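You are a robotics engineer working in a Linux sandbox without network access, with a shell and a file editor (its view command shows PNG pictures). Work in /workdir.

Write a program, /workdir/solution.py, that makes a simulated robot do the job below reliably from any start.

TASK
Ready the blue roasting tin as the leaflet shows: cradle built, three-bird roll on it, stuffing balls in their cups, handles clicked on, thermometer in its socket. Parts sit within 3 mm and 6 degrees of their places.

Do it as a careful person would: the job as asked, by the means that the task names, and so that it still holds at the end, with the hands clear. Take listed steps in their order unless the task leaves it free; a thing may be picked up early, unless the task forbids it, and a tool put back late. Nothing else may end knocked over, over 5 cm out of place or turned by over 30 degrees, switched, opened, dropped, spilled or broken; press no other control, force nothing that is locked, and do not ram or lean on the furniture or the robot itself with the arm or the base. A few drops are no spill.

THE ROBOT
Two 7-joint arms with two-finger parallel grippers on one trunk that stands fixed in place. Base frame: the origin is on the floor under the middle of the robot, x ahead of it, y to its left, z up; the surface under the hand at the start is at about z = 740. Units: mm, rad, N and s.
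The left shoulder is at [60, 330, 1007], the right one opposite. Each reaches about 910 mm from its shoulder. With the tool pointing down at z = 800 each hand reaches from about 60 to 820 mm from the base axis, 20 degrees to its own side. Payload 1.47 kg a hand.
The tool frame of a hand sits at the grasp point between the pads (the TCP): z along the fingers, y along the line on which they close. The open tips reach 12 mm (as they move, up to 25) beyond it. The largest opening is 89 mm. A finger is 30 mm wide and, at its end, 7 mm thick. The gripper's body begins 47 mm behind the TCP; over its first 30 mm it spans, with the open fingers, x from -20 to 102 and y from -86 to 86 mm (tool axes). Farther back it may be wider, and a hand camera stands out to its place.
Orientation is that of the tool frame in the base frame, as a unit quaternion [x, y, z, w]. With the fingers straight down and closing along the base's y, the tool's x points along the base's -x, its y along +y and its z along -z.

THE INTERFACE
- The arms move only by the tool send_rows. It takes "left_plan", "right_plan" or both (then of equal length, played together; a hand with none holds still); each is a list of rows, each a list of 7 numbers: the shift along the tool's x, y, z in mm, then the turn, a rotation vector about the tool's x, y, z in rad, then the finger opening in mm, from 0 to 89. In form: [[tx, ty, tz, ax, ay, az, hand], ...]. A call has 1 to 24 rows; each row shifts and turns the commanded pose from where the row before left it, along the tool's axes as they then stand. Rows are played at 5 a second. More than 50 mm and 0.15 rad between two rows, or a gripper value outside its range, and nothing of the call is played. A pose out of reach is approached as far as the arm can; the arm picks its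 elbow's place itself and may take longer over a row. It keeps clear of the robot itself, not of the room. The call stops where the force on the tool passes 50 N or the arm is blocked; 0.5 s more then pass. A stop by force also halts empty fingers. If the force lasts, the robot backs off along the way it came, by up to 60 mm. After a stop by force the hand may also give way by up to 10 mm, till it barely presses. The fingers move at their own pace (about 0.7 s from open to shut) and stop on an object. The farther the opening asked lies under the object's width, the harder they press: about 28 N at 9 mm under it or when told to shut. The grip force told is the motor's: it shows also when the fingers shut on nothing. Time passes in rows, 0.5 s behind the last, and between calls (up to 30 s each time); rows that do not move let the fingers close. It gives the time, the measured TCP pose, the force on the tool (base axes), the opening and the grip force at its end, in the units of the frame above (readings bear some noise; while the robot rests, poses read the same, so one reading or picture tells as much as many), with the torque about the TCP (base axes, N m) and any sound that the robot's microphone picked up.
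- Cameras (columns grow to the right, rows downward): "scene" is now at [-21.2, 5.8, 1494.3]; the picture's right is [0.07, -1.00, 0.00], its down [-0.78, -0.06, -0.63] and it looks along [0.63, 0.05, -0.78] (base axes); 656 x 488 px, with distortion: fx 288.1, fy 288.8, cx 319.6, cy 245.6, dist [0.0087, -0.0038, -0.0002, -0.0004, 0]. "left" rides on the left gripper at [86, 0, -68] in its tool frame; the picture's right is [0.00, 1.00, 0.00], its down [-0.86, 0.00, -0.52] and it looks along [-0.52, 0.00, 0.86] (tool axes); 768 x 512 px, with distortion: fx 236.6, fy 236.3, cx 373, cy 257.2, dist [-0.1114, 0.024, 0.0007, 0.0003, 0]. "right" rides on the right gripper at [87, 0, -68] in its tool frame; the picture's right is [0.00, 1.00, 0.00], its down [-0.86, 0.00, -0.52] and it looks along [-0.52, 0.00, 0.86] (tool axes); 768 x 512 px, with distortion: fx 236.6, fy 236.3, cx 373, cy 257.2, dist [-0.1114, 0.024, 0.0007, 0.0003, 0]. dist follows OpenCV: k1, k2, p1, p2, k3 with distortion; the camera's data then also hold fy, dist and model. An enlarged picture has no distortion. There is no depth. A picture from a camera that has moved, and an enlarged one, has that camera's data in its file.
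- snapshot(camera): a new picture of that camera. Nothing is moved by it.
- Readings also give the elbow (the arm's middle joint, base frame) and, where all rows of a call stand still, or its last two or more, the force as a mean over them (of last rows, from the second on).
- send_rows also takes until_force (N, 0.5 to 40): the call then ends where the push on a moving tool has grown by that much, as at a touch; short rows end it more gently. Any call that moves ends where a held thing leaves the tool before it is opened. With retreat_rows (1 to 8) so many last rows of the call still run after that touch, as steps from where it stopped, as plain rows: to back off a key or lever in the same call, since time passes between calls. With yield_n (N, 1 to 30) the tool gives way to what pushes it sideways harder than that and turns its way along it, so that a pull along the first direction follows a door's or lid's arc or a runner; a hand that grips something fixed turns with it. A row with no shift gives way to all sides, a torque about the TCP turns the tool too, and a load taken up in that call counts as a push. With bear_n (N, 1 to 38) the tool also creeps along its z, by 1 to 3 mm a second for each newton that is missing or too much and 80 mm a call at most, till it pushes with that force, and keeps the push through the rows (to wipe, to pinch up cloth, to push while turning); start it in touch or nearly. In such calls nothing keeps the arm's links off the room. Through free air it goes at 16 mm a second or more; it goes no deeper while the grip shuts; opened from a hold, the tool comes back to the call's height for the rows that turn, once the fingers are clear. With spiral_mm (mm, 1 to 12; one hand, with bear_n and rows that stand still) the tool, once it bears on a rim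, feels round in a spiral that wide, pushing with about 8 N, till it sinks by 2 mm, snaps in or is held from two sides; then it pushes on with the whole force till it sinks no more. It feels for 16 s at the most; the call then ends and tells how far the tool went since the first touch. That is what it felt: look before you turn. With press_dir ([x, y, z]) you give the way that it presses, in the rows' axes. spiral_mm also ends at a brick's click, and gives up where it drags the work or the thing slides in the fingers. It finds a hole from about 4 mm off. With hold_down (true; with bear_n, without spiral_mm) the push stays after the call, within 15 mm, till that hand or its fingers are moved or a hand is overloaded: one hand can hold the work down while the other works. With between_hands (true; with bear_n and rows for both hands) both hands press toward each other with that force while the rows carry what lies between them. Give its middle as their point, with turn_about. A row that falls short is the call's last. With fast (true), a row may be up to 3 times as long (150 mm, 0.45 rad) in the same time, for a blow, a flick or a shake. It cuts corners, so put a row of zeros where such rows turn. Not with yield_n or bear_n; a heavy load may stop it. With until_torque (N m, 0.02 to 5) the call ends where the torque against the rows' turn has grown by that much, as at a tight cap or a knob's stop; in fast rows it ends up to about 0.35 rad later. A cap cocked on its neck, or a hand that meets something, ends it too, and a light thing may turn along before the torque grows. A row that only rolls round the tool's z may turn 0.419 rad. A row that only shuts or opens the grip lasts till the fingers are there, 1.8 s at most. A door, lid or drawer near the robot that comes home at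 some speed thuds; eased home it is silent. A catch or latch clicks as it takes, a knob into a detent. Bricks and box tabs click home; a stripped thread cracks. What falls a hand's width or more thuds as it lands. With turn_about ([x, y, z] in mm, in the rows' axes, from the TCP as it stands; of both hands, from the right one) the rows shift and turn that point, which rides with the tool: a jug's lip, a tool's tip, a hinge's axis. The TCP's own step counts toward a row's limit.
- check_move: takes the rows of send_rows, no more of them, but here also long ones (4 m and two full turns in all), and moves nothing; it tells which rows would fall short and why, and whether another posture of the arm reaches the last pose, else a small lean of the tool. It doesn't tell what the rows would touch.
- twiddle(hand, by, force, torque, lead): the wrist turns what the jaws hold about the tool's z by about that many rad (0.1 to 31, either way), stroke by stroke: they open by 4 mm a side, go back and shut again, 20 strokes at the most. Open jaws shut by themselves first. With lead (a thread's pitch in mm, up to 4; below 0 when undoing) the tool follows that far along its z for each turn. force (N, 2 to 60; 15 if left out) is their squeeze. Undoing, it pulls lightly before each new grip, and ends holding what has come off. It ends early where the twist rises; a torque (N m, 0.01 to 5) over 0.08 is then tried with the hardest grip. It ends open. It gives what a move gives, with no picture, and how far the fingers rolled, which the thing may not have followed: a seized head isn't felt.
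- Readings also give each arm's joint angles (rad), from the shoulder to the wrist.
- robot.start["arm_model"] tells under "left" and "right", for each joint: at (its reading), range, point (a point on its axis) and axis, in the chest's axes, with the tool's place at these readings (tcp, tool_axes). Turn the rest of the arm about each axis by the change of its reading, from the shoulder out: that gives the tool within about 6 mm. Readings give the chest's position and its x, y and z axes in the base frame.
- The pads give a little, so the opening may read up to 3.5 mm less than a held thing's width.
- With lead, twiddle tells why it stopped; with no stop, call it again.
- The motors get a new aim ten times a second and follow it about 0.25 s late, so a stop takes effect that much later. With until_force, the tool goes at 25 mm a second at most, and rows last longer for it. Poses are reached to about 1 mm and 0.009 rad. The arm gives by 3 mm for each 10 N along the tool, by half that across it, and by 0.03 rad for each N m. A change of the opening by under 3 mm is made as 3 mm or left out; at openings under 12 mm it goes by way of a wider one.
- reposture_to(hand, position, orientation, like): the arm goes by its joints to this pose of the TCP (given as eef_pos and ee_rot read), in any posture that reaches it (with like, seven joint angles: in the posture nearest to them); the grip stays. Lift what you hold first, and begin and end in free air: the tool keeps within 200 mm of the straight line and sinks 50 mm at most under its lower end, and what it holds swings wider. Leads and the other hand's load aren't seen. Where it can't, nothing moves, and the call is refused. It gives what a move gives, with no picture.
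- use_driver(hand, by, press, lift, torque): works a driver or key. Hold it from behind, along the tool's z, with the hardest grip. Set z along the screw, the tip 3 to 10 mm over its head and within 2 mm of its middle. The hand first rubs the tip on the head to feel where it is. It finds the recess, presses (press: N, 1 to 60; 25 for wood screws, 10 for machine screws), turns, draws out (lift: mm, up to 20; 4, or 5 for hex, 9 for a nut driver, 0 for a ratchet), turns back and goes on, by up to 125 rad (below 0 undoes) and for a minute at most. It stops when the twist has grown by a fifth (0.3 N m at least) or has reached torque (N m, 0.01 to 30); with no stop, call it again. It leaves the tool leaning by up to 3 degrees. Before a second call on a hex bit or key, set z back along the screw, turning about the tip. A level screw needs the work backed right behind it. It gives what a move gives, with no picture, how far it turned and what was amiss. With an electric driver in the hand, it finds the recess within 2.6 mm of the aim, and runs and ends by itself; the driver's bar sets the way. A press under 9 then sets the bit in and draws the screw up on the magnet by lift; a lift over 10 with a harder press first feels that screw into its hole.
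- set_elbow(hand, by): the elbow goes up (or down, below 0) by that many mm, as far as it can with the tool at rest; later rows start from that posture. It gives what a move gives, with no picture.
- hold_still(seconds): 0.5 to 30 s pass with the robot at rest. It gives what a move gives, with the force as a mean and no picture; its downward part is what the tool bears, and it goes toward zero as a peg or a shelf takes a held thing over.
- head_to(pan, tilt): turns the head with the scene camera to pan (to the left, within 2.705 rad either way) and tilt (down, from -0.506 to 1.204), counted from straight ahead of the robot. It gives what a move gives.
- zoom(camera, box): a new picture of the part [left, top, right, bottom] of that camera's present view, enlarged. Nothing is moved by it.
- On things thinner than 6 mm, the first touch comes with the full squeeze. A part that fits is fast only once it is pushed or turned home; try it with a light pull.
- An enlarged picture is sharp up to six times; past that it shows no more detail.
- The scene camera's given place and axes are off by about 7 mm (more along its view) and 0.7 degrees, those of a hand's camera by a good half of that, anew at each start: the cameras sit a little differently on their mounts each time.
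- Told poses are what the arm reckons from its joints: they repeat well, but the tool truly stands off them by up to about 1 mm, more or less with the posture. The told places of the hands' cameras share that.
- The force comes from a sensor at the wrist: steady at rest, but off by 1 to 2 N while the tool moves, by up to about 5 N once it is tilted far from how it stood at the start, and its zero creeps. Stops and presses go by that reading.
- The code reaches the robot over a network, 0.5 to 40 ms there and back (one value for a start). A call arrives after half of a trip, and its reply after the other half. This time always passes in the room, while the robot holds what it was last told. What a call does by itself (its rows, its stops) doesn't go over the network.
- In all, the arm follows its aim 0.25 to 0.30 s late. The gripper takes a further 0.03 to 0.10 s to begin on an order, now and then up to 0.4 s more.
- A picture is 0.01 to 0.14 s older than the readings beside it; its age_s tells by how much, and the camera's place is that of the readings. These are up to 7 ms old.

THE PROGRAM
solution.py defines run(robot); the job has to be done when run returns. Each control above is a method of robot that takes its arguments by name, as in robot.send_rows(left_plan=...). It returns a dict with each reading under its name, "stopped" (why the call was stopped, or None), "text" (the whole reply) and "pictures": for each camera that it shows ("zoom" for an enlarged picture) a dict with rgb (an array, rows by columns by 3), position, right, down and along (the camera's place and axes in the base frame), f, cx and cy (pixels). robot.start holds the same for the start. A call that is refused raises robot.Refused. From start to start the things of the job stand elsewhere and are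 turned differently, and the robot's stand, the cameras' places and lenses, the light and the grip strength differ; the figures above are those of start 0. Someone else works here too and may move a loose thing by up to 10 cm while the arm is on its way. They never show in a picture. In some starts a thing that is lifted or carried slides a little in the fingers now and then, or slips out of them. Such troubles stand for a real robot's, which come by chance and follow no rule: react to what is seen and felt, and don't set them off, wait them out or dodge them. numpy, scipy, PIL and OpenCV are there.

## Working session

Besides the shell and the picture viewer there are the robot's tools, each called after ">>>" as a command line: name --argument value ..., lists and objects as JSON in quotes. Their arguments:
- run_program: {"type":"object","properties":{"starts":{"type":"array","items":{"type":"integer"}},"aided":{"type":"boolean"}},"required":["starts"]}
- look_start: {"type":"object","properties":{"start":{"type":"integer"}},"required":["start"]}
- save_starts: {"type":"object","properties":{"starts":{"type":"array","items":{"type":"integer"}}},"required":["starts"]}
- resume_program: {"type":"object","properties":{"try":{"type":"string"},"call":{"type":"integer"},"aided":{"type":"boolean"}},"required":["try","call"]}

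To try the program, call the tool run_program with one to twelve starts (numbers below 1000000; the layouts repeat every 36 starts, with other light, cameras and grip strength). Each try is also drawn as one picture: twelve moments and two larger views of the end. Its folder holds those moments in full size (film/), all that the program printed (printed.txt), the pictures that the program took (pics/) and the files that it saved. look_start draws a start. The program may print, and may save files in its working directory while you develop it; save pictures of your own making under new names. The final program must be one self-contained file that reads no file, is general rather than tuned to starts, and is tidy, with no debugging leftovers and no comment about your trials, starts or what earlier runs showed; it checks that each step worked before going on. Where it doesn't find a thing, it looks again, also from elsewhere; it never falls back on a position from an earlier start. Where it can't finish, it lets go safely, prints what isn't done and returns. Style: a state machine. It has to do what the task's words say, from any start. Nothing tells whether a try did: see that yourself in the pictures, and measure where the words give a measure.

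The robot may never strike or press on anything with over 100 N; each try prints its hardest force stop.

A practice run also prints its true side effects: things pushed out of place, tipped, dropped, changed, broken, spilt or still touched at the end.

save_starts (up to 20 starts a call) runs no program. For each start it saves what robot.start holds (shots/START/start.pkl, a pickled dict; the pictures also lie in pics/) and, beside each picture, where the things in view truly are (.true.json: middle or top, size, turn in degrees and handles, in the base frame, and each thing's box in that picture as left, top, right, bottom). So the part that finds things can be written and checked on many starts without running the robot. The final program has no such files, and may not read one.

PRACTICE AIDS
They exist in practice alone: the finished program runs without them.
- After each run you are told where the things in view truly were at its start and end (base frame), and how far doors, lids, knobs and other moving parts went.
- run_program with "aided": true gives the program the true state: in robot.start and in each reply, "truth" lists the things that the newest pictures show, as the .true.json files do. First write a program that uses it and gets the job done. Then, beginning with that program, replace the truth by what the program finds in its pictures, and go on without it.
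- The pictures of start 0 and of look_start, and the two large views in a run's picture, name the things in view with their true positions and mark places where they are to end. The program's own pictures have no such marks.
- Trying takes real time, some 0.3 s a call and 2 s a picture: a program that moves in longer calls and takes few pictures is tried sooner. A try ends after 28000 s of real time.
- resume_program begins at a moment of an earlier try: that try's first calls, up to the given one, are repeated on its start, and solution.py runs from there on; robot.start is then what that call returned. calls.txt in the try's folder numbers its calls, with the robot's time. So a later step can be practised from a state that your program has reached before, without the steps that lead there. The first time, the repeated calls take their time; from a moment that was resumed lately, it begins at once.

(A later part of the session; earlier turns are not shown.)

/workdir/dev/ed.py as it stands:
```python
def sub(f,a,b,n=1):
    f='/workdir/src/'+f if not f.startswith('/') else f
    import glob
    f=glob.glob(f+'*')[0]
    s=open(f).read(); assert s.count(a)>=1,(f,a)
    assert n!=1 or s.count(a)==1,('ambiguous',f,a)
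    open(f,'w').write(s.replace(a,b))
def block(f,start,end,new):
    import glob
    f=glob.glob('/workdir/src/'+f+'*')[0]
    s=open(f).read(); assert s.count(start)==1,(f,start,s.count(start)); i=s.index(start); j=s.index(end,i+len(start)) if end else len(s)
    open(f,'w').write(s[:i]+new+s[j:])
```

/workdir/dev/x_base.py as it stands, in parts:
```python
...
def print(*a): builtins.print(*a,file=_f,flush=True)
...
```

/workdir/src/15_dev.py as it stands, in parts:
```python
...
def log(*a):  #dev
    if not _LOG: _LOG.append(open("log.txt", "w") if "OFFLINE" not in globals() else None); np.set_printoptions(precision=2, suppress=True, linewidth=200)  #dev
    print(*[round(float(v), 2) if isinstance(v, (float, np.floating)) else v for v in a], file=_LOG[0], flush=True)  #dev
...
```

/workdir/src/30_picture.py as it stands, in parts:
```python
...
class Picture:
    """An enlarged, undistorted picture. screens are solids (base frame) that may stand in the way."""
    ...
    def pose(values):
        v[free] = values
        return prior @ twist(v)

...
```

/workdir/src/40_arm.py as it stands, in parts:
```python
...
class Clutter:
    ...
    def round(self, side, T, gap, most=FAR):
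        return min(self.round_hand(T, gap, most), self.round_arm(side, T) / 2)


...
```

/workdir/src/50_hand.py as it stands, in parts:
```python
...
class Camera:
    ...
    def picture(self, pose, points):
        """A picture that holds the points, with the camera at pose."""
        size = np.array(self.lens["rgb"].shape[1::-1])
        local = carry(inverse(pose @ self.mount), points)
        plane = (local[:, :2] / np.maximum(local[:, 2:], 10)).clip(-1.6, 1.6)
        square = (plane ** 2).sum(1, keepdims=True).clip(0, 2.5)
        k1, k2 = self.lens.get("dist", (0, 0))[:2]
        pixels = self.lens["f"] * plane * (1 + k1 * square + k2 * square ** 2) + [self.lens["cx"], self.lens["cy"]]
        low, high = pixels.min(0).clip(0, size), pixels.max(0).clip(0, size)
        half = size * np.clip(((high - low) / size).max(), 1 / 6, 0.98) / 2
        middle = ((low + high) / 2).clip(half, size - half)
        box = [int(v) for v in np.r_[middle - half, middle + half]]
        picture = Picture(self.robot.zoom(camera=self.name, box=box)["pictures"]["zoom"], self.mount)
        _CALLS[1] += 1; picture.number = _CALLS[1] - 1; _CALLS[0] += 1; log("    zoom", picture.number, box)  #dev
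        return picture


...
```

```bash
cd /workdir; python3 - <<'EOF'
import sys; sys.path.insert(0,'dev')
from ed import *
sub('50','''        picture = Picture(self.robot.zoom(camera=self.name, box=box)["pictures"]["zoom"], self.mount)
''','''        data = self.robot.zoom(camera=self.name, box=box)["pictures"]["zoom"]
        picture = Picture(dict(data, position=pose[:3, 3]), self.mount)
''')
sub('50','''        """A picture that holds the points, with the camera at pose."""
''','''        """A picture that holds the points, with the camera at pose.

        The place told with a picture stands a little off the arm's readings, so the one derived from these is kept."""
''')
EOF
for r in runs/02[34]_start*; do echo "$r: $(grep -c '^== GRASP' $r/log.txt) grasps; $(tail -1 $r/printed.txt | cut -c1-150)"; grep -n -B3 '^LOST' $r/log.txt | grep -o 'LOST.*' | tr '\n' ' '; echo; done; python3 - <<'EOF'
import re,glob
for f in sorted(glob.glob('/workdir/runs/02[34]_start*/log.txt')):
    st=None;t0=None;t=0
    for l in open(f):
        if l.startswith('=='):
            st=l.split()[1]
            if st=='LIFT': t0=t; p0=pos
        m=re.match(r' +([lr]) t (\S+) \[([^\]]*)\]',l)
        if m: t=float(m[2]); pos=m[3]
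        m=re.match(r'move \w+ (\w+)',l)
        if m: k=m[1]
        if 'left the' in l: print(f.split('/')[-2],k,st,round(t-t0,1),'from',p0,'at',pos)
EOF
```

```text
runs/023_start1: 9 grasps; Stopped because no rod can be brought to its place. Not in place: 1 x rod, 1 x roll, 8 x ball, 2 x handle, 1 x thermometer

runs/023_start3: 23 grasps; slid roll [ 1.4 -0.   0.1 -0.  -2.2  0. ]

runs/023_start5: 22 grasps; slid thermometer [-1.1  0.   0.4  0.   1.8 -0. ]

runs/024_start0: 13 grasps; Stopped because the ball doesn't go down into its place. Not in place: 7 x ball, 2 x handle, 1 x thermometer

runs/024_start1: 10 grasps; Stopped because no rod can be brought to its place. Not in place: 1 x rod, 1 x roll, 8 x ball, 2 x handle, 1 x thermometer

runs/024_start10: 25 grasps; slid roll [ 0.2 -0.   1.7 -0.  -0.2 -0. ]

runs/024_start11: 0 grasps; Stopped because the tin isn't where it was. Not in place: 2 x frame, 5 x rod, 1 x roll, 8 x ball, 2 x handle, 1 x thermometer

runs/024_start12: 18 grasps; Stopped because no handle can be brought to its place. Not in place: 1 x handle, 1 x thermometer

runs/024_start13: 20 grasps; slid roll [ 1.2 -0.   0.6 -0.  -1.9  0. ]

runs/024_start2: 18 grasps; Stopped because no handle can be brought to its place. Not in place: 1 x handle, 1 x thermometer

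runs/024_start4: 21 grasps; slid handle [-1.5  0.   4.4  0.  -1.3  0. ]

runs/024_start6: 21 grasps; Stopped because there is nowhere to put the handle. Not in place: 2 x handle, 1 x thermometer

runs/024_start7: 19 grasps; Stopped because no ball is in sight. Not in place: 1 x ball, 2 x handle, 1 x thermometer

runs/024_start8: 21 grasps; LOST handle [525. 400. 798.] 502

runs/024_start9: 2 grasps; Stopped because the frame doesn't go down into its place. Not in place: 2 x frame, 5 x rod, 1 x roll, 8 x ball, 2 x handle, 1 x thermometer

023_start1 rod CARRY 7.7 from 704.9 462.5 781.4 at 429.3 151.1 875.3
023_start1 rod LIFT 1.9 from 737.7 459.7 780.1 at 737.8 459.6 830.8
023_start3 thermometer CHOOSE 32.3 from 319.  198.5 773.1 at 377.4 155.8 921.8
023_start5 thermometer CHOOSE 32.0 from 300.3 161.2 774.1 at 545.4 114.7 922.8
023_start5 thermometer CHOOSE 20.0 from 739.6 126.7 777.  at 276.9 118.6 836.3
024_start0 ball FINISH 48.9 from 500.1 -44.7 777.1 at 500.9 -43.5 776.5
024_start1 rod CARRY 3.5 from 673.6 464.9 781.2 at 673.8 464.5 872.9
024_start1 rod LIFT 2.1 from 673.2 465.1 780.9 at 673.  464.7 830.8
024_start1 rod LIFT 1.6 from 620.4 319.6 766.9 at 620.  319.9 816.4
024_start10 thermometer CHOOSE 32.4 from 301.2 159.9 774.  at 384.6  58.7 923.4
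024_start13 thermometer CHOOSE 35.0 from 340.  140.1 773.3 at 565.9 110.6 922.1
024_start4 thermometer CHOOSE 35.1 from 342.1 136.9 773.7 at 564.3 109.6 922.2
024_start6 rod LIFT 2.1 from 757.6 389.7 780.9 at 758.  389.1 831. 
024_start6 handle CARRY 9.1 from 549.3 451.  771.8 at 468.1 171.7 840.5
024_start8 handle LIFT 1.1 from 526.  398.9 776.8 at 524.8 400.2 798. 
024_start9 frame CARRY 6.4 from 545.9 309.4 792.2 at 507.4 -14.3 899.8
```

```bash
cd /workdir; grep -n -B9 -A3 'left the' runs/026_start11/log.txt | sed 's/ q \[[^]]*\]//' | cut -c1-230 | grep -v 'zoom\|checkpoint' | grep -B8 -A2 'left the' | grep -v INJECTED | sed -n 1,200p | awk 'NR>30 && NR<110'
```

```text
500-== RECOVER
--
630-  fit rod (737.3 445.6 809.5 yaw 88.2 z 0.000 0.015 1.000) moved [ 0.21  0.    0.15 -0.    0.36 -0.  ] proof 0.62
631-  in hand [-0.6  -0.18  0.77 -0.33 -0.88  0.17]
632-  fit rod (737.2 443.9 805.3 yaw 88.2 z -0.002 -0.061 0.998) moved [-1.45 -0.   -4.11  0.   -4.02 -0.  ] proof 0.64
633-  in hand [-4.59 -0.17  4.69 -0.34  3.5   0.15]
634-  slid? [0.63 0.62 0.64]
635-== CARRY
637-play 24 {}
639-SETBACK the arm was stopped on its way
640-== RECOVER
--
755-    l t 549.6 [769.66 438.61 780.81] e [-0.2   0.18 -0.27 -0.3  -0.2  -0.25] F [-0.1  0.3  0.3] M [-0.05  0.    0.03] gap 16.0 0.0  
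756-play 1 {}
757-    l t 550.5 [769.66 438.71 781.01] e [-0.33  0.16 -0.44 -0.3  -0.2  -0.25] F [-0.3  0.2  0.6] M [-0.03 -0.03  0.04] gap 6.8 27.2  
758-held [ 0.33 -0.17  0.44  0.3   0.2   0.25]
760-  fit rod (771.3 442.3 760.5 yaw -91.7 z -0.086 0.008 0.996) moved [ 0.67 -0.09  0.16  0.   -0.04  0.18] proof 0.62
761-  in hand [0.95 0.19 0.17 0.27 0.24 0.07]
762-== LIFT
763-play 6 {}
765-SETBACK the rod didn't come up
766-== RECOVER
--
812-    l t 612.0 [768.46 439.71 781.  ] e [-0.26 -0.26 -0.81 -0.09 -0.09  0.13] F [ 0.  -0.1  0.4] M [0.   0.   0.04] gap 15.2 0.1  
813-play 1 {}
814-    l t 613.0 [768.96 439.71 782.  ] e [-0.46 -0.85 -1.74  0.14 -0.18 -0.05] F [0.2 0.1 2. ] M [-0.01 -0.05  0.03] gap 6.8 26.7  
815-held [ 0.46  0.85  1.73 -0.14  0.18  0.05]
817-  fit rod (770.9 442.6 760.3 yaw -91.4 z -0.090 -0.015 0.996) moved [ 2.03 -0.07  0.42 -0.   -0.    0.17] proof 0.59
818-  in hand [ 2.39  0.01  0.96 -0.17  0.19 -0.12]
819-== LIFT
820-play 6 {}
821:    l t 614.3 [767.56 439.81 811.2 ] e [ 3.64  2.84 19.35 -0.09 -0.09  0.13] F [ 0.   0.  -0.1] M [0.   0.   0.03] gap 0.0 19.6 stopped in row 4 (left hand): the held thing left the tool; the commanded pose is now the measured
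822-SETBACK the rod didn't come up
823-== RECOVER
--
1019-    l t 757.0 [800.46 439.21 779.88] e [ 0.16 -0.55 -0.31 -0.15 -0.26 -0.19] F [0.3 0.  0.2] M [0.   0.05 0.04] gap 16.0 0.0  
1020-play 1 {}
1021-    l t 758.2 [800.56 439.21 780.78] e [ 0.01 -0.81 -1.17 -0.07 -0.19 -0.2 ] F [ 0.  -0.1  2. ] M [0.02 0.01 0.03] gap 6.8 26.9  
1022-held [-0.01  0.81  1.17  0.07  0.19  0.2 ]
1024-  fit rod (804.4 442.0 760.0 yaw -91.8 z -0.173 0.009 0.985) moved [ 1.94 -0.01 -0.05 -0.   -0.01  0.11] proof 0.63
1025-  in hand [1.91 0.04 0.88 0.05 0.19 0.09]
1026-== LIFT
1027-play 6 {}
1028:    l t 759.5 [799.56 438.41 808.78] e [ 4.47  4.21 20.22 -0.31 -0.1  -0.19] F [ 0.4  0.1 -0.7] M [-0.02  0.04  0.03] gap 0.0 22.3 stopped in row 4 (left hand): the held thing left the tool; the commanded pose is now the meas
1029-SETBACK the rod didn't come up
1030-== RECOVER
--
1072-    l t 810.2 [800.15 437.52 780.88] e [ 0.   -0.14  0.24  0.07 -0.03  0.15] F [-0.2  0.2  0. ] M [-0.03 -0.03  0.02] gap 15.6 0.0  
1073-play 1 {}
1074-    l t 811.3 [800.46 437.62 782.08] e [-0.29 -0.64 -0.86  0.05 -0.03  0.07] F [0.  0.3 1.6] M [-0.07 -0.01  0.05] gap 6.8 27.0  
1075-held [ 0.29  0.64  0.86 -0.05  0.03 -0.07]
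1077-  fit rod (804.3 441.3 760.6 yaw -92.1 z -0.175 0.012 0.984) moved [ 0.64  0.02 -0.36  0.    0.21 -0.02] proof 0.61
1078-  in hand [ 1.06 -0.04  1.1  -0.05 -0.18 -0.04]
1079-== LIFT
1080-play 6 {}
1081:    l t 812.5 [799.75 437.52 812.28] e [ 3.03  3.57 18.32  0.23 -0.03  0.13] F [-0.4  0.1  0. ] M [ 0.   -0.05  0.02] gap 0.0 21.6 stopped in row 4 (left hand): the held thing left the tool; the commanded pose is now the meas
1082-SETBACK the rod didn't come up
1083-== RECOVER
--
1209-    l t 916.5 [830.96 437.91 779.85] e [ 0.09  0.12 -0.08 -0.13  0.05  0.02] F [0.  0.1 0.2] M [-0.03  0.02  0.02] gap 16.0 0.1  
1210-play 1 {}
1211-    l t 917.5 [831.06 438.11 781.15] e [-0.33 -0.31 -1.25  0.01  0.05 -0.07] F [-0.2  0.3  1.9] M [-0.04  0.    0.02] gap 6.8 27.1  
1212-held [ 0.33  0.31  1.25 -0.01 -0.05  0.07]
1214-  fit rod (836.7 441.0 759.6 yaw -91.5 z -0.258 -0.005 0.966) moved [ 1.9   0.06 -0.46 -0.    0.26  0.02] proof 0.59
1215-  in hand [ 2.38 -0.06  1.38 -0.01 -0.31  0.06]
1216-== LIFT
1217-play 6 {}
1218:    l t 918.8 [830.46 437.81 809.05] e [ 3.9   6.06 19.84 -0.31  0.05 -0.04] F [ 0.1  0.  -0.1] M [0.   0.01 0.03] gap 0.0 22.1 stopped in row 4 (left hand): the held thing left the tool; the commanded pose is now the measure
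1219-SETBACK the rod didn't come up
1220-== RECOVER
--
1261-    l t 968.7 [833.06 437.81 778.95] e [-0.09 -0.11 -0.24 -0.12  0.3  -0.01] F [0.  0.3 0.1] M [-0.05  0.    0.01] gap 15.2 0.1  
1262-play 1 {}
1263-    l t 969.7 [833.06 437.41 779.75] e [ 0.18 -0.33 -1.07 -0.2  -0.24  0.15] F [-1.   0.   1.2] M [-0.05  0.01  0.03] gap 6.8 27.4  
1264-held [-0.17  0.33  1.07  0.2   0.24 -0.15]
1266-  fit rod (838.2 440.1 760.1 yaw -91.9 z -0.259 0.017 0.966) moved [ 2.18  0.11  0.87 -0.   -0.21 -0.12] proof 0.61
1267-  in hand [ 1.75 -0.03 -0.17  0.22  0.45 -0.04]
1268-== LIFT
1269-play 6 {}
```

```bash
cd /workdir; cat runs/026_start11/printed.txt | cut -c1-150 | head -50; python3 - <<'EOF'
import re,glob
for f in sorted(glob.glob('/workdir/runs/026_start*/log.txt')):
    st=None;t0=None;t=0;n=0;ev=[]
    for l in open(f):
        if l.startswith('=='):
            st=l.split()[1]
            if st=='LIFT': t0=t; p0=pos; n+=1; ev.append(k[:2])
        m=re.match(r' +([lr]) t (\S+) \[([^\]]*)\]',l)
        if m: t=float(m[2]); pos=m[3]
        m=re.match(r'move \w+ (\w+)',l)
        if m: k=m[1]
        if 'INJECTED' in l: ev[-1]+='(inj)'
        elif 'left the' in l and st!='CHOOSE' and st!='AIM': ev[-1]+='(REAL %s %.1fs dz %.0f)'%(st,t-t0,float(pos.split()[2])-float(p0.split()[2]))
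    print(f.split('/')[-2],' '.join(ev))
EOF
```

```text
drops from frame
setback in LIFT the frame didn't come up
LOST frame [608. 352. 842.] 53
setback in CARRY the arm was stopped on its way
LOST frame [663. 207. 837.] 101
slid frame [ 0.6 -0.   0.6 -0.  -0.5  0. ]
setback in LIFT the rod didn't come up
LOST rod [740. 440. 830.] 172
slid rod [ 0.  -0.   2.6  0.   1.6  0. ]
setback in CARRY the arm was stopped on its way
LOST rod [734. 413. 876.] 216
setback in LIFT the rod didn't come up
LOST rod [770. 438. 831.] 257
setback in LIFT the rod didn't come up
LOST rod [768. 440. 811.] 277
setback in LIFT the rod didn't come up
LOST rod [800. 438. 809.] 348
setback in LIFT the rod didn't come up
LOST rod [800. 438. 812.] 367
setback in LIFT the rod didn't come up
LOST rod [830. 438. 809.] 415
setback in LIFT the rod didn't come up
LOST rod [833. 438. 812.] 434
slid rod [-1.2 -0.  -2.   0.   1.6 -0. ]
setback in CHOOSE the ball can't be brought to its place
setback in CHOOSE the ball can't be brought to its place
setback in CHOOSE the ball can't be brought to its place
setback in CHOOSE the ball can't be brought to its place
setback in CHOOSE the ball can't be brought to its place
setback in CHOOSE the ball can't be brought to its place
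Stopped because the ball can't be brought to its place. Not in place: 8 x ball, 2 x handle, 1 x thermometer
026_start0 fr(inj) fr fr(inj)
026_start10 fr(inj) fr fr(inj)
026_start11 fr(inj) fr fr(inj) fr fr ro(inj) ro ro(inj) ro ro(inj) ro(REAL LIFT 1.3s dz 29) ro ro ro(REAL LIFT 1.3s dz 28) ro(REAL LIFT 1.2s dz 30) ro ro(REAL LIFT 1.3s dz 28) ro(REAL LIFT 1.2s dz 32) ro ro ro
026_start12 fr(inj)
026_start13 fr(inj) fr fr fr(inj) fr ro ro(inj) ro ro(inj) ro ro(inj) ro ro(inj) ro ro ba ba ba ba ba(REAL LIFT 0.8s dz 21)(REAL GRASP 27.5s dz -1) ba ba ba ba ba(inj) ba ha ha ha ha(inj) ha th
026_start14 fr(inj) fr
026_start15 fr fr(inj)
026_start2 fr(inj)
026_start3 fr(inj) fr fr(inj) fr fr ro ro ro ro ro ro ro ro ba ba ba ba ba ba(inj) ba ba(inj) ba
026_start4 fr(inj) fr fr(inj) fr ro(inj) ro ro ro ro(inj) ro ro ro ro ba ba ba ba ba ba ba ba ba ba ba ba(inj) ba ba ba ba ha(inj) ha ha(inj) ha th th
026_start5 fr(inj) fr fr(inj) fr ro(inj) ro ro ro(inj) ro ro(inj) ro ro
026_start7 fr(inj) fr fr fr(inj)
```

```bash
cd /workdir; grep -n '^move\|^held\|in hand\|^LOST\|^== LIFT\|^== RELEASE\|left the' runs/026_start11/log.txt | sed 's/ q \[[^]]*\]//' | cut -c1-250 | awk -F: '$1>700 && $1<1400' | grep -v '== LIFT' | awk '/in hand/{if(p~/held/)print; p=$0; next}{print;p=$0}'
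```

```text
720:== RELEASE
739:move left rod (770.1 439.7 780.3 yaw -90.9 z 0.091 0.170 -0.981) -> (639.8 107.5 800.0 yaw -88.2 z 0.171 0.174 -0.970) True
758:held [ 0.33 -0.17  0.44  0.3   0.2   0.25]
761:  in hand [0.95 0.19 0.17 0.27 0.24 0.07]
764:    l t 552.5 [770.16 437.81 830.61] e [ 0.62 -0.33 -0.16 -0.13 -0.21 -0.18] F [-0.3  0.   0.3] M [-0.01 -0.04  0.02] gap 20.7 0.1 INJECTED: the held thing left the tool 
768:LOST rod
792:move left rod (768.5 441.1 781.4 yaw 88.2 z 0.091 0.030 -0.995) -> (643.3 111.1 800.6 yaw -89.9 z -0.000 -0.000 -1.000) True
815:held [ 0.46  0.85  1.73 -0.14  0.18  0.05]
818:  in hand [ 2.39  0.01  0.96 -0.17  0.19 -0.12]
821:    l t 614.3 [767.56 439.81 811.2 ] e [ 3.64  2.84 19.35 -0.09 -0.09  0.13] F [ 0.   0.  -0.1] M [0.   0.   0.03] gap 0.0 19.6 stopped in row 4 (left hand): the held thing left the tool; the commanded pose is now the measured one 
825:LOST rod
849:move left rod (770.3 440.4 782.0 yaw 88.2 z 0.084 0.030 -0.996) -> (643.3 111.1 800.6 yaw -89.9 z -0.000 -0.000 -1.000) True
868:held [ 0.12  0.94  0.23 -0.02 -0.02  0.13]
871:  in hand [ 0.06  0.14  0.97 -0.02 -0.45  0.15]
908:== RELEASE
918:move left rod (426.1 80.2 767.3 yaw -29.9 z 0.002 0.001 -1.000) -> (643.3 111.1 800.6 yaw -89.9 z -0.000 -0.000 -1.000) True
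937:held [ 0.19  0.12 -0.45 -0.21  0.   -0.02]
940:  in hand [ 1.95  0.07 -0.83 -0.21  0.15 -0.14]
977:== RELEASE
996:move left rod (800.5 441.1 780.8 yaw 88.2 z 0.174 0.002 -0.985) -> (706.1 111.2 806.7 yaw -89.9 z -0.000 -0.000 -1.000) True
1022:held [-0.01  0.81  1.17  0.07  0.19  0.2 ]
1025:  in hand [1.91 0.04 0.88 0.05 0.19 0.09]
1028:    l t 759.5 [799.56 438.41 808.78] e [ 4.47  4.21 20.22 -0.31 -0.1  -0.19] F [ 0.4  0.1 -0.7] M [-0.02  0.04  0.03] gap 0.0 22.3 stopped in row 4 (left hand): the held thing left the tool; the commanded pose is now the measured one 
1032:LOST rod
1055:move left rod (800.7 440.1 780.3 yaw -90.1 z 0.177 0.148 -0.973) -> (704.3 107.6 806.3 yaw -89.1 z 0.086 0.174 -0.981) True
1075:held [ 0.29  0.64  0.86 -0.05  0.03 -0.07]
1078:  in hand [ 1.06 -0.04  1.1  -0.05 -0.18 -0.04]
1081:    l t 812.5 [799.75 437.52 812.28] e [ 3.03  3.57 18.32  0.23 -0.03  0.13] F [-0.4  0.1  0. ] M [ 0.   -0.05  0.02] gap 0.0 21.6 stopped in row 4 (left hand): the held thing left the tool; the commanded pose is now the measured one 
1085:LOST rod
1108:move left rod (801.6 439.5 780.1 yaw -90.0 z 0.173 0.158 -0.972) -> (704.3 107.6 806.3 yaw -89.1 z 0.086 0.174 -0.981) True
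1127:held [-0.07  0.34 -0.63 -0.03 -0.2   0.08]
1130:  in hand [ 0.55  0.03 -0.33 -0.03 -0.12  0.07]
1167:== RELEASE
1186:move left rod (829.8 440.0 780.1 yaw 88.4 z 0.342 0.008 -0.940) -> (622.4 111.1 806.7 yaw -89.9 z -0.000 -0.000 -1.000) True
1212:held [ 0.33  0.31  1.25 -0.01 -0.05  0.07]
1215:  in hand [ 2.38 -0.06  1.38 -0.01 -0.31  0.06]
1218:    l t 918.8 [830.46 437.81 809.05] e [ 3.9   6.06 19.84 -0.31  0.05 -0.04] F [ 0.1  0.  -0.1] M [0.   0.01 0.03] gap 0.0 22.1 stopped in row 4 (left hand): the held thing left the tool; the commanded pose is now the measured one 
1222:LOST rod
1244:move left rod (832.6 438.8 779.6 yaw -89.1 z 0.259 0.151 -0.954) -> (624.2 107.5 806.3 yaw -90.8 z -0.086 0.174 -0.981) True
1264:held [-0.17  0.33  1.07  0.2   0.24 -0.15]
1267:  in hand [ 1.75 -0.03 -0.17  0.22  0.45 -0.04]
1270:    l t 970.9 [832.96 437.81 812.05] e [ 2.64  4.39 15.95 -0.12 -0.18  0.06] F [-0.1  0.4  0.2] M [-0.07  0.01  0.02] gap 0.0 20.0 stopped in row 4 (left hand): the held thing left the tool; the commanded pose is now the measured one 
1274:LOST rod
1296:move left rod (833.1 439.2 781.2 yaw 88.5 z 0.333 0.026 -0.942) -> (622.4 111.1 806.7 yaw -89.9 z -0.000 -0.000 -1.000) True
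1316:held [ 0.24  0.17  0.07  0.11 -0.09 -0.02]
1319:  in hand [ 0.05  0.31 -0.62  0.11  0.27 -0.03]
1356:== RELEASE
1366:move left rod (427.0 79.9 766.3 yaw -30.0 z -0.003 0.001 -1.000) -> (622.4 111.1 806.7 yaw -89.9 z -0.000 -0.000 -1.000) True
1385:held [-0.89 -0.69 -0.29 -0.08 -0.24 -0.14]
1388:  in hand [ 1.02  0.06 -0.25 -0.08 -0.5  -0.13]
```

```bash
cd /workdir; cat > dev/grasps.py <<'EOF'
import re,glob,sys,numpy as np
rows=[]
for f in sorted(sum((glob.glob(f'/workdir/runs/{a}*/log.txt') for a in sys.argv[2:]),[])):
    st=None;t=0;hist=[];cur=None
    for l in open(f):
        if l.startswith('=='):
            st=l.split()[1]
            if st=='LIFT': cur['t0']=t; rows.append(cur)
        m=re.match(r' +([lr]) t (\S+) \[([^\]]*)\].* F \[([^\]]*)\].* gap (\S+) (\S+)',l)
        if m: t=float(m[2]); hist.append((np.array(m[3].split(),float),np.array(m[4].split(),float),float(m[5]),float(m[6])))
        m=re.match(r'move \w+ (\w+) \(.*? z (\S+) (\S+) (\S+)\)',l)
        if m: k=m[1]; lean=np.degrees(np.arccos(-float(m[4])))
        if l.startswith('held'): cur=dict(run=f.split('/')[-2],k=k,lean=lean,z=hist[-1][0][2],dz=hist[-1][0][2]-hist[-2][0][2],F=hist[-1][1][2]-hist[-2][1][2],gap=hist[-1][2],sq=hist[-1][3],out='',inh=None)
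        m=re.match(r'  in hand \[(.*)\]',l)
        if m and st=='GRASP': cur['inh']=np.array(m[1].split(),float)[:3]
        if 'INJECTED' in l: cur['out']='inj'
        elif 'left the' in l and st in('LIFT','CARRY','SEAT'): cur['out']='LOST %s %.1f'%(st,t-cur['t0'])
        if l.startswith('SLID'): cur['out']+=' '+re.sub(' +',' ',l.strip())
for r in rows:
    if re.match(sys.argv[1],r['k']) or 'LOST' in r['out']: print(r['run'],r['k'],'z %.1f lean %.0f dz %.1f dF %.1f gap %.1f %.0f'%(r['z'],r['lean'],r['dz'],r['F'],r['gap'],r['sq']),r['inh'],r['out'])
EOF
python3 dev/grasps.py rod 023 024 | awk '{print}' | cut -c1-130 | grep -v ' z 77[0-7]' | head -90; python3 dev/grasps.py rod 023 024 | grep -c ' z 77[0-7]';  python3 dev/grasps.py rod 023 024 | grep ' z 77[0-7]' | grep LOST
```

```text
023_start1 rod z 780.7 lean 0 dz -0.1 dF 0.1 gap 6.8 26 [ 2.07 -0.92 -0.12] 
023_start1 rod z 781.6 lean 0 dz -0.1 dF -0.2 gap 6.8 26 [ 1.38 -1.13  0.84] 
023_start1 rod z 781.1 lean 0 dz 0.1 dF -0.2 gap 6.8 26 [ 1.51 -1.01  0.4 ] 
023_start1 rod z 781.4 lean 0 dz 0.2 dF 0.4 gap 6.8 26 [ 1.11 -0.81  0.3 ] LOST CARRY 7.7
023_start1 rod z 780.1 lean 0 dz 0.1 dF 0.0 gap 6.8 25 [ 1.33 -0.52 -0.63] LOST LIFT 1.9
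023_start1 rod z 780.3 lean 0 dz 0.1 dF 0.0 gap 6.8 26 [ 1.38 -0.63 -0.19] 
023_start1 rod z 767.6 lean 0 dz 1.1 dF 1.7 gap 6.8 26 [ 1.34 -0.64  1.76] 
023_start3 rod z 780.8 lean 0 dz 0.2 dF 0.5 gap 6.8 28 [ 1.06 -0.23  0.66] 
023_start3 rod z 779.5 lean 0 dz 0.1 dF 0.4 gap 6.8 28 [ 0.59  0.02 -0.15] 
023_start3 rod z 780.3 lean 5 dz 0.2 dF 0.1 gap 6.8 28 [ 1.23 -0.13 -0.09] 
023_start3 rod z 780.0 lean 10 dz 0.2 dF 0.1 gap 6.8 28 [ 1.05 -0.41 -0.03] 
023_start3 rod z 780.5 lean 15 dz 0.3 dF 0.4 gap 6.8 28 [ 3.05 -0.02  0.36] 
023_start3 rod z 806.7 lean 5 dz -0.1 dF -0.2 gap 6.8 28 [2.67 0.03 0.58] 
023_start5 rod z 780.7 lean 0 dz 0.7 dF 0.1 gap 6.8 26 [-0.05 -0.59  0.15] 
023_start5 rod z 780.4 lean 0 dz 0.6 dF 0.0 gap 6.8 26 [ 0.01 -0.59  0.35] 
023_start5 rod z 780.7 lean 0 dz -0.2 dF 0.0 gap 6.8 26 [-0.98 -0.18 -0.31] 
023_start5 rod z 781.1 lean 0 dz 0.0 dF 0.0 gap 6.8 26 [-0.57 -0.65  0.57] 
023_start5 rod z 780.5 lean 0 dz 0.0 dF 0.0 gap 6.8 26 [-0.72 -0.83  0.16] 
024_start0 rod z 778.4 lean 10 dz 0.0 dF -0.1 gap 6.7 28 [ 0.96  0.76 -1.15] 
024_start0 rod z 778.3 lean 10 dz 0.0 dF -0.1 gap 6.7 28 [1.56 0.53 0.38] 
024_start0 rod z 779.0 lean 11 dz -0.1 dF -0.2 gap 6.7 28 [ 0.2   0.62 -0.69] 
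024_start0 rod z 779.3 lean 14 dz -0.3 dF -0.1 gap 6.7 27 [-0.01  0.92  0.64] 
024_start0 rod z 778.1 lean 18 dz -0.4 dF 0.0 gap 6.7 28 [1.97 0.35 0.24] 
024_start0 rod z 805.7 lean 15 dz -0.5 dF 0.1 gap 6.7 28 [0.58 0.41 0.18]  SLID [ 0.87 -0. -1.19 -0. -0.89 0. ]
024_start1 rod z 780.7 lean 0 dz -0.1 dF 0.2 gap 6.8 26 [ 1.25 -0.77  0.02] 
024_start1 rod z 781.2 lean 0 dz 0.0 dF -0.4 gap 6.8 26 [ 1.33 -0.87  0.5 ] LOST CARRY 3.5
024_start1 rod z 780.9 lean 0 dz 0.1 dF 0.1 gap 6.8 26 [ 0.64 -0.98  0.3 ] LOST LIFT 2.1
024_start1 rod z 780.3 lean 0 dz 0.1 dF -0.1 gap 6.8 26 [ 1.04 -0.53  0.08] 
024_start1 rod z 781.8 lean 0 dz 0.2 dF 0.0 gap 6.8 26 [ 0.93 -0.85  0.92] 
024_start1 rod z 780.0 lean 0 dz -0.1 dF 0.0 gap 6.8 26 [ 0.97 -0.54  0.32] 
024_start1 rod z 766.9 lean 0 dz 0.0 dF -0.1 gap 6.8 26 [ 1.13 -1.12  1.5 ] LOST LIFT 1.6
024_start12 rod z 780.2 lean 0 dz 0.0 dF 0.1 gap 6.8 27 [-0.73  0.99 -0.5 ] 
024_start12 rod z 781.2 lean 5 dz 0.1 dF 0.1 gap 6.8 28 [-1.89  0.54  0.84] 
024_start12 rod z 780.5 lean 10 dz 0.1 dF 0.4 gap 6.8 28 [-2.3   0.59  0.95] 
024_start12 rod z 780.7 lean 15 dz 0.2 dF -0.1 gap 6.8 28 [-1.22  1.02  0.92] 
024_start13 rod z 780.0 lean 0 dz 0.7 dF 0.2 gap 6.9 27 [-0.03 -0.06  0.18] 
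024_start13 rod z 778.9 lean 0 dz 0.1 dF 0.1 gap 6.9 28 [ 0.23 -0.41 -0.78] 
024_start13 rod z 779.1 lean 0 dz -0.4 dF 0.1 gap 6.9 28 [-0.88 -0.6  -0.68] 
024_start13 rod z 780.1 lean 0 dz -0.2 dF 0.0 gap 6.9 28 [-0.2  -0.26 -0.25] 
024_start2 rod z 780.8 lean 0 dz 0.0 dF 0.1 gap 6.8 28 [-0.95 -0.49  1.01]  SLID [-0.55 0. -0.07 0.01 1.65 0.01]
024_start2 rod z 781.9 lean 0 dz 0.0 dF 0.2 gap 6.8 28 [-0.75 -0.7   0.7 ] 
024_start4 rod z 782.1 lean 0 dz 0.0 dF 0.1 gap 6.8 25 [0.71 0.3  0.09] 
024_start4 rod z 781.9 lean 0 dz 0.0 dF 0.1 gap 6.8 25 [0.05 0.31 0.02] 
024_start6 rod z 780.8 lean 0 dz 0.1 dF 0.3 gap 6.8 28 [-1.87  0.19  0.54]  SLID [ 1.6 -0. -0.55 -0. -0.58 0. ]
024_start6 rod z 780.9 lean 0 dz -0.2 dF 0.3 gap 6.8 28 [-2.37  0.03  1.52] LOST LIFT 2.1
024_start6 rod z 780.4 lean 10 dz 0.2 dF -0.1 gap 6.8 28 [1.12 0.2  0.31]  SLID [-0.74 0. 0.61 -0. -1.11 0. ]
024_start7 rod z 781.1 lean 0 dz -0.2 dF 0.0 gap 6.8 23 [-0.78  0.41  0.65]  SLID [ 1.81 -0.01 1.43 -0.01 -1.09 0. ]
024_start7 rod z 801.5 lean 0 dz 0.0 dF -0.1 gap 6.8 23 [1.47 0.68 0.44] 
024_start7 rod z 780.6 lean 0 dz 1.1 dF -0.3 gap 6.8 22 [-0.44  0.47  0.77]  SLID [ 1.17 -0. 1.26 -0. -0.24 -0. ]
024_start7 rod z 796.4 lean 0 dz 0.1 dF 1.0 gap 6.8 22 [0.73 0.87 0.27] 
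024_start7 rod z 780.3 lean 5 dz -0.3 dF -0.2 gap 6.8 22 [-0.73  0.48 -0.2 ] 
024_start7 rod z 804.1 lean 5 dz 0.1 dF 0.0 gap 6.8 23 [0.96 0.99 0.19] 
024_start7 rod z 778.9 lean 10 dz -0.3 dF 0.0 gap 6.8 22 [ 0.28  0.36 -0.54] 
024_start8 rod z 781.1 lean 10 dz -0.1 dF 0.2 gap 6.9 28 [-0.31  0.47 -0.17]  SLID [ 0.54 0. -0.22 -0. 1.67 0. ]
024_start8 rod z 780.8 lean 10 dz 0.0 dF 0.2 gap 6.9 28 [ 1.01  0.44 -0.82] 
024_start8 rod z 780.8 lean 10 dz 0.3 dF 0.2 gap 6.9 28 [1.23 0.49 0.67]  SLID [ 0.76 -0. 1.92 0. -1.89 -0.01]
024_start8 rod z 781.2 lean 10 dz 0.3 dF 0.5 gap 6.9 29 [ 0.37  0.79 -0.04]  SLID [ 0.69 -0. 0.73 -0. 1.58 0. ]
024_start8 rod z 780.8 lean 11 dz 0.4 dF 0.0 gap 6.9 28 [1.72 0.23 1.02]  SLID [ 0.57 -0.01 1.48 0. -1.44 -0.01]
024_start9 frame z 792.2 lean 0 dz 0.4 dF -0.2 gap 6.1 24 [-1.48 -0.82 -0.71] LOST CARRY 6.4
20
024_start6 handle z 771.8 lean 15 dz -0.1 dF -0.1 gap 19.6 28 [-2.29  5.49  1.93] LOST CARRY 9.1
024_start8 handle z 776.8 lean 20 dz 3.7 dF 6.7 gap 9.9 5 None LOST LIFT 1.1
```

```bash
cd /workdir; cat dev/plantest.py; cat dev/mkworld.py | head -40; ls shots; grep -n -B12 -A6 'left the' runs/026_start13/log.txt | grep -v INJ | sed 's/ q \[[^]]*\]//' | cut -c1-200 | grep -B12 -A3 'stopped in row' | head -50
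```

```text
import sys; sys.path.insert(0,'/workdir/dev')
import v; v.log=lambda *a:None
from v import *
from u import start
KINDS={k.name:k for k in (ROOM,LEAFLET,TIN,TRAY,STAND,FRAME,ROD,ROLL,BALL,HANDLE,THERMOMETER)}
class FR:
    def __init__(s,k): s.start=start(k); s.start.setdefault('stopped',None); s.start.setdefault('text','')
def world_of(k):
    d=pickle.load(open(f'/workdir/dev/world{k}.pkl','rb')); w=World(); w.lumps=d['lumps']
    for n,T in d['things']:
        t=Thing(KINDS.get(n),T)
        if n=='table': w.room=t
        elif n=='leaflet': w.leaflets.append(t)
        elif n=='rack': k=(FRAME,ROD)[len(w.racks)]; t.kind=RACKS[k].kind; w.racks[k]=t
        elif n in('tin','tray','stand'): setattr(w,n,t)
        else: w.loose.append(t)
    return w
def ang(T):
    y,l=tool_angles(T); return '(%4.0f %4.0f %3.0f y%4.0f l%2.0f)'%(*T[:3,3],y,np.linalg.norm(l))
if __name__=='__main__':
  verbose='v' in sys.argv
  for k in [int(a) for a in sys.argv[1:] if a!='v']:
    w=world_of(k); hands=[Hand(FR(k),n) for n in('left','right')]
    w.hands=list(hands)
    for h in hands: h.aim=h.pose=h.gate
    out=[]; T0=time.time()
    for it in range(30):
        pl=w.due()
        if not pl: break
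        kind=pl.kind; t0=time.time()
        m=plan_step(w,hands,[t for t in w.loose if t.kind is kind],pl)
        if not m: out.append(kind.name+':NONE'); t=[t for t in w.loose if t.kind is kind][0]; out.append(str(t.pose[:3,3].round())); w.loose.remove(t); pl.part=t; t.pose=w.tin.pose@pl.pose; continue
        t1=time.time(); h=m.hand; s=h.name[0]
        if h is not hands[0]:
            if plan_path(hands[0],hands[0].gate,w.clutter()) is None: s+='!park'
            hands[0].aim=hands[0].gate; hands.reverse()
        if not m.grip:
            h.opening=h.gap=60; s+='!to'*(plan_path(h,backed(m.pick),w.clutter()) is None); h.aim=backed(m.put); m.thing.pose=m.put@inverse(m.pick)@m.thing.pose; out.append(s+'>drag'); continue
        h.opening=h.gap=m.grip.width+kind.margin
        if plan_path(h,backed(m.pick),w.clutter()) is None: s+='!to'+ang(h.aim)+ang(backed(m.pick))
        w.loose.remove(m.thing); held=inverse(m.pick)@m.thing.pose; h.opening=h.gap=m.grip.width
        h.aim=raised(m.pick,50)
        if plan_path(h,raised(m.put,50),w.clutter(),carry(held,kind.shape.skin[::2])) is None: s+='!carry'+ang(h.aim)+ang(raised(m.put,50))
        h.aim=backed(m.put); m.thing.pose=m.put@held
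        if m.place: m.place.part=m.thing
        else: w.loose.append(m.thing); s+='>rest'
        if verbose: print(kind.name,s,ang(m.pick),ang(m.put),'%.1f %.1f'%(t1-t0,time.time()-t1))
        out.append(s)
    print(k,round(time.time()-T0),' '.join(out))
import sys; sys.path.insert(0,'/workdir/dev')
import v
L=[]; v.log=lambda *a:L.append(' '.join(str(round(float(x),2)) if isinstance(x,(float,np.floating)) else str(x) for x in a))
from v import *
from u import truth
ims=[]
for k in [int(a) for a in sys.argv[1:]]:
    L.clear(); t0=time.time()
    view=Overview(overhead(k)); w=World(); w.find_room(view); w.find_tin(view); w.lumps=w.find_parts(view)
    print(k,round(time.time()-t0),{kd.name:w.missing(kd) for kd in (FRAME,ROD,ROLL,BALL,HANDLE,THERMOMETER) if w.missing(kd)},[l for l in L if l.startswith(('rods','frames','therm','  in view'))])
    view.whole.screens=[]
    im=draw(view.whole,[(t.kind.shape,t.pose) for t in w.things()])
    for p in view.whole.project(w.lumps[::3]): cv2.circle(im,(int(p[0]),int(p[1])),1,(255,0,0),-1)
    ims.append(im)
    tr=[t for t in truth(k) if 'tin' in t['name']][0]; key='centre'
    d=shift(*(np.array(tr[key][:2])-w.tin.pose[:2,3]),0)
    pickle.dump(dict(lumps=carry(d,w.lumps),things=[(t.kind.name,d@t.pose) for t in w.things()]),open(f'/workdir/dev/world{k}.pkl','wb'))
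if len(sys.argv)>5: sheet(ims[:4],2,w=900)
0
1
10
11
12
13
14
15
16
17
2
3
4
5
6
7
8
9
1519-== GRASP
1520-play 6 {}
1521-    l t 1010.5 [405.29  -6.67 809.38] e [-0.04 -0.24 -0.52 -0.17  0.19 -0.23] F [ 0.3 -0.1  0.4] M [0.07 0.02 0.02] gap 41.6 0.1  
1522-    zoom 184 [243, 194, 502, 367]
1523-  fit ball (405.0 -6.6 757.2 yaw 0.0 z 0.000 0.000 1.000) moved [-0.13  0.26  0.    0.    0.    0.  ] proof 1.0
1524-play 11 {'until_force': 4}
1525-    l t 1013.3 [405.49  -7.27 777.08] e [ 0.53  0.04 -0.22 -0.17  0.19 -0.23] F [ 0.  -0.3  0.6] M [ 0.08 -0.03  0.01] gap 41.6 0.1  
1526-play 1 {}
1527-    l t 1014.2 [405.29  -7.27 776.98] e [ 0.38  0.18 -0.12 -0.17  0.19 -0.23] F [0.1 0.  0.8] M [ 0.06 -0.01  0.02] gap 29.3 14.6  
1528-held [-0.38 -0.18  0.12  0.17 -0.19  0.23]
1529-== LIFT
1530-play 6 {}
1531:    l t 1015.0 [405.19  -7.47 798.08] e [ 0.45  0.39 28.78 -0.17  0.19 -0.23] F [ 0.  -0.3  0.4] M [ 0.09 -0.02  0.01] gap 28.0 0.1 stopped in row 3 (left hand): the held thing left the tool; the
1532-SETBACK the ball didn't come up
1533-== RECOVER
1534-checkpoint 81 call 522
--
1563-    l t 1034.7 [404.79  -7.06 845.28] e [ 0.06 -0.07  0.61  0.04  0.11  0.13] F [0.  0.  0.3] M [ 0.05 -0.02  0.01] gap 41.6 0.0  
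1564-    zoom 189 [243, 165, 502, 338]
1565-  fit ball (404.7 -7.1 756.7 yaw 0.0 z 0.000 0.000 1.000) moved [ 0.03 -0.06  0.46  0.    0.    0.  ] proof 1.0
1566-  fit ball (404.7 -7.1 756.8 yaw 0.0 z 0.000 0.000 1.000) moved [ 0.04 -0.08  0.52  0.    0.    0.  ] proof 1.0
1567-== GRASP
1568-play 6 {}
1569-    l t 1037.2 [404.69  -7.26 807.28] e [0.06 0.12 1.07 0.04 0.11 0.13] F [ 0.  -0.1  0.6] M [ 0.05 -0.02  0.02] gap 41.6 0.1  
1570-    zoom 190 [241, 195, 503, 370]
1571-  fit ball (404.2 -6.9 756.7 yaw 0.0 z 0.000 0.000 1.000) moved [-0.53  0.24  0.    0.    0.    0.  ] proof 1.0
1572-play 11 {'until_force': 4}
1573-    l t 1040.0 [404.79  -7.46 776.28] e [0.27 0.19 0.07 0.04 0.11 0.13] F [ 0.2 -0.7  0.3] M [0.15 0.   0.02] gap 41.6 0.0  
1574-play 1 {}
1575:    l t 1041.7 [404.79  -7.46 776.38] e [ 0.27  0.19 -0.03  0.04  0.11  0.13] F [ 0.1 -0.5  0.4] M [ 0.12 -0.01  0.02] gap 29.3 2.0 stopped in row 1 (left hand): the held thing left the tool; the
1576-play 1 {}
1577-    l t 1043.0 [404.79  -7.46 776.48] e [ 0.27  0.19 -0.13  0.04  0.11  0.13] F [ 0.1 -0.6  0.3] M [ 0.13 -0.01  0.01] gap 32.1 0.1  
1578-play 1 {}
```

```bash
cd /workdir; python3 dev/grasps.py ball 026_start13 026_start3 026_start4 024_start10 024_start2| cut -c1-90 | awk '{printf "%s z%s l%s dF%s g%s sq%s %s | ", substr($1,5),$4,$6,$10,$12,$13,$15; if(NR%3==0)print ""}'
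```

```text
start10 z779.4 l0 dF-0.1 g30.7 sq5  | start10 z780.5 l0 dF0.1 g29.6 sq3  | start10 z775.9 l0 dF-0.2 g30.4 sq4  | 
start10 z774.3 l0 dF0.0 g30.7 sq5  | start10 z776.5 l0 dF0.2 g30.4 sq4  | start10 z774.3 l4 dF0.3 g30.4 sq3  | 
start10 z774.7 l0 dF0.2 g30.1 sq4  | start10 z775.4 l23 dF0.0 g29.1 sq2  | start10 z781.5 l10 dF0.1 g28.8 sq8  | 
start2 z779.2 l0 dF0.0 g29.9 sq5  | start2 z777.5 l0 dF0.1 g30.4 sq8  | start2 z775.6 l7 dF-0.2 g29.9 sq5  | 
start2 z776.9 l0 dF0.1 g29.9 sq4  | start2 z776.8 l0 dF0.2 g30.4 sq7  | start2 z780.4 l0 dF0.4 g29.6 sq10  | 
start2 z776.6 l0 dF0.2 g29.6 sq3  | start2 z776.4 l0 dF0.1 g29.9 sq5  | start13 z775.7 l0 dF-0.1 g30.8 sq4  | 
start13 z778.9 l0 dF0.1 g30.4 sq4  | start13 z775.4 l7 dF0.5 g30.4 sq6  | start13 z779.2 l0 dF-0.1 g30.8 sq4  | 
start13 z777.0 l0 dF0.2 g29.3 sq15 LOST | start13 z776.5 l0 dF0.1 g28.8 sq4  | start13 z776.4 l0 dF0.4 g30.8 sq5  | 
start13 z774.3 l0 dF0.3 g30.4 sq3  | start13 z777.3 l0 dF-0.1 g30.0 sq4  | start13 z775.8 l10 dF-0.2 g30.8 sq5 inj | 
start13 z775.6 l0 dF0.2 g30.8 sq4  | start3 z776.2 l0 dF0.0 g30.7 sq4  | start3 z776.7 l0 dF0.3 g29.9 sq4  | 
start3 z779.1 l4 dF0.0 g29.9 sq2  | start3 z780.1 l0 dF0.0 g30.4 sq4  | start3 z779.0 l0 dF-0.2 g30.4 sq4  | 
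start3 z777.6 l0 dF-0.4 g30.7 sq4 inj | start3 z776.9 l0 dF0.1 g30.7 sq5  | start3 z775.2 l0 dF0.1 g31.2 sq8 inj | 
start3 z775.8 l10 dF0.2 g30.4 sq4  | start4 z780.2 l0 dF0.3 g30.8 sq4  | start4 z776.3 l0 dF0.4 g30.8 sq4  | 
start4 z775.7 l0 dF0.2 g30.8 sq4  | start4 z779.7 l0 dF-0.1 g30.8 sq4  | start4 z775.0 l0 dF0.6 g30.8 sq5  | 
start4 z778.9 l0 dF0.1 g30.8 sq4  | start4 z780.0 l4 dF0.4 g30.8 sq5  | start4 z779.2 l4 dF0.6 g30.8 sq3  | 
start4 z778.5 l0 dF0.1 g30.8 sq4  | start4 z776.3 l0 dF0.1 g30.8 sq3  | start4 z776.3 l10 dF0.2 g30.4 sq4  | 
start4 z776.0 l16 dF1.1 g30.8 sq4 inj | start4 z775.9 l4 dF0.2 g30.8 sq5  | start4 z778.0 l0 dF0.0 g30.8 sq4  | 
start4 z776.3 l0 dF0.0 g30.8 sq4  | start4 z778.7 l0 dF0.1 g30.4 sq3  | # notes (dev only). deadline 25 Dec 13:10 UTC
```

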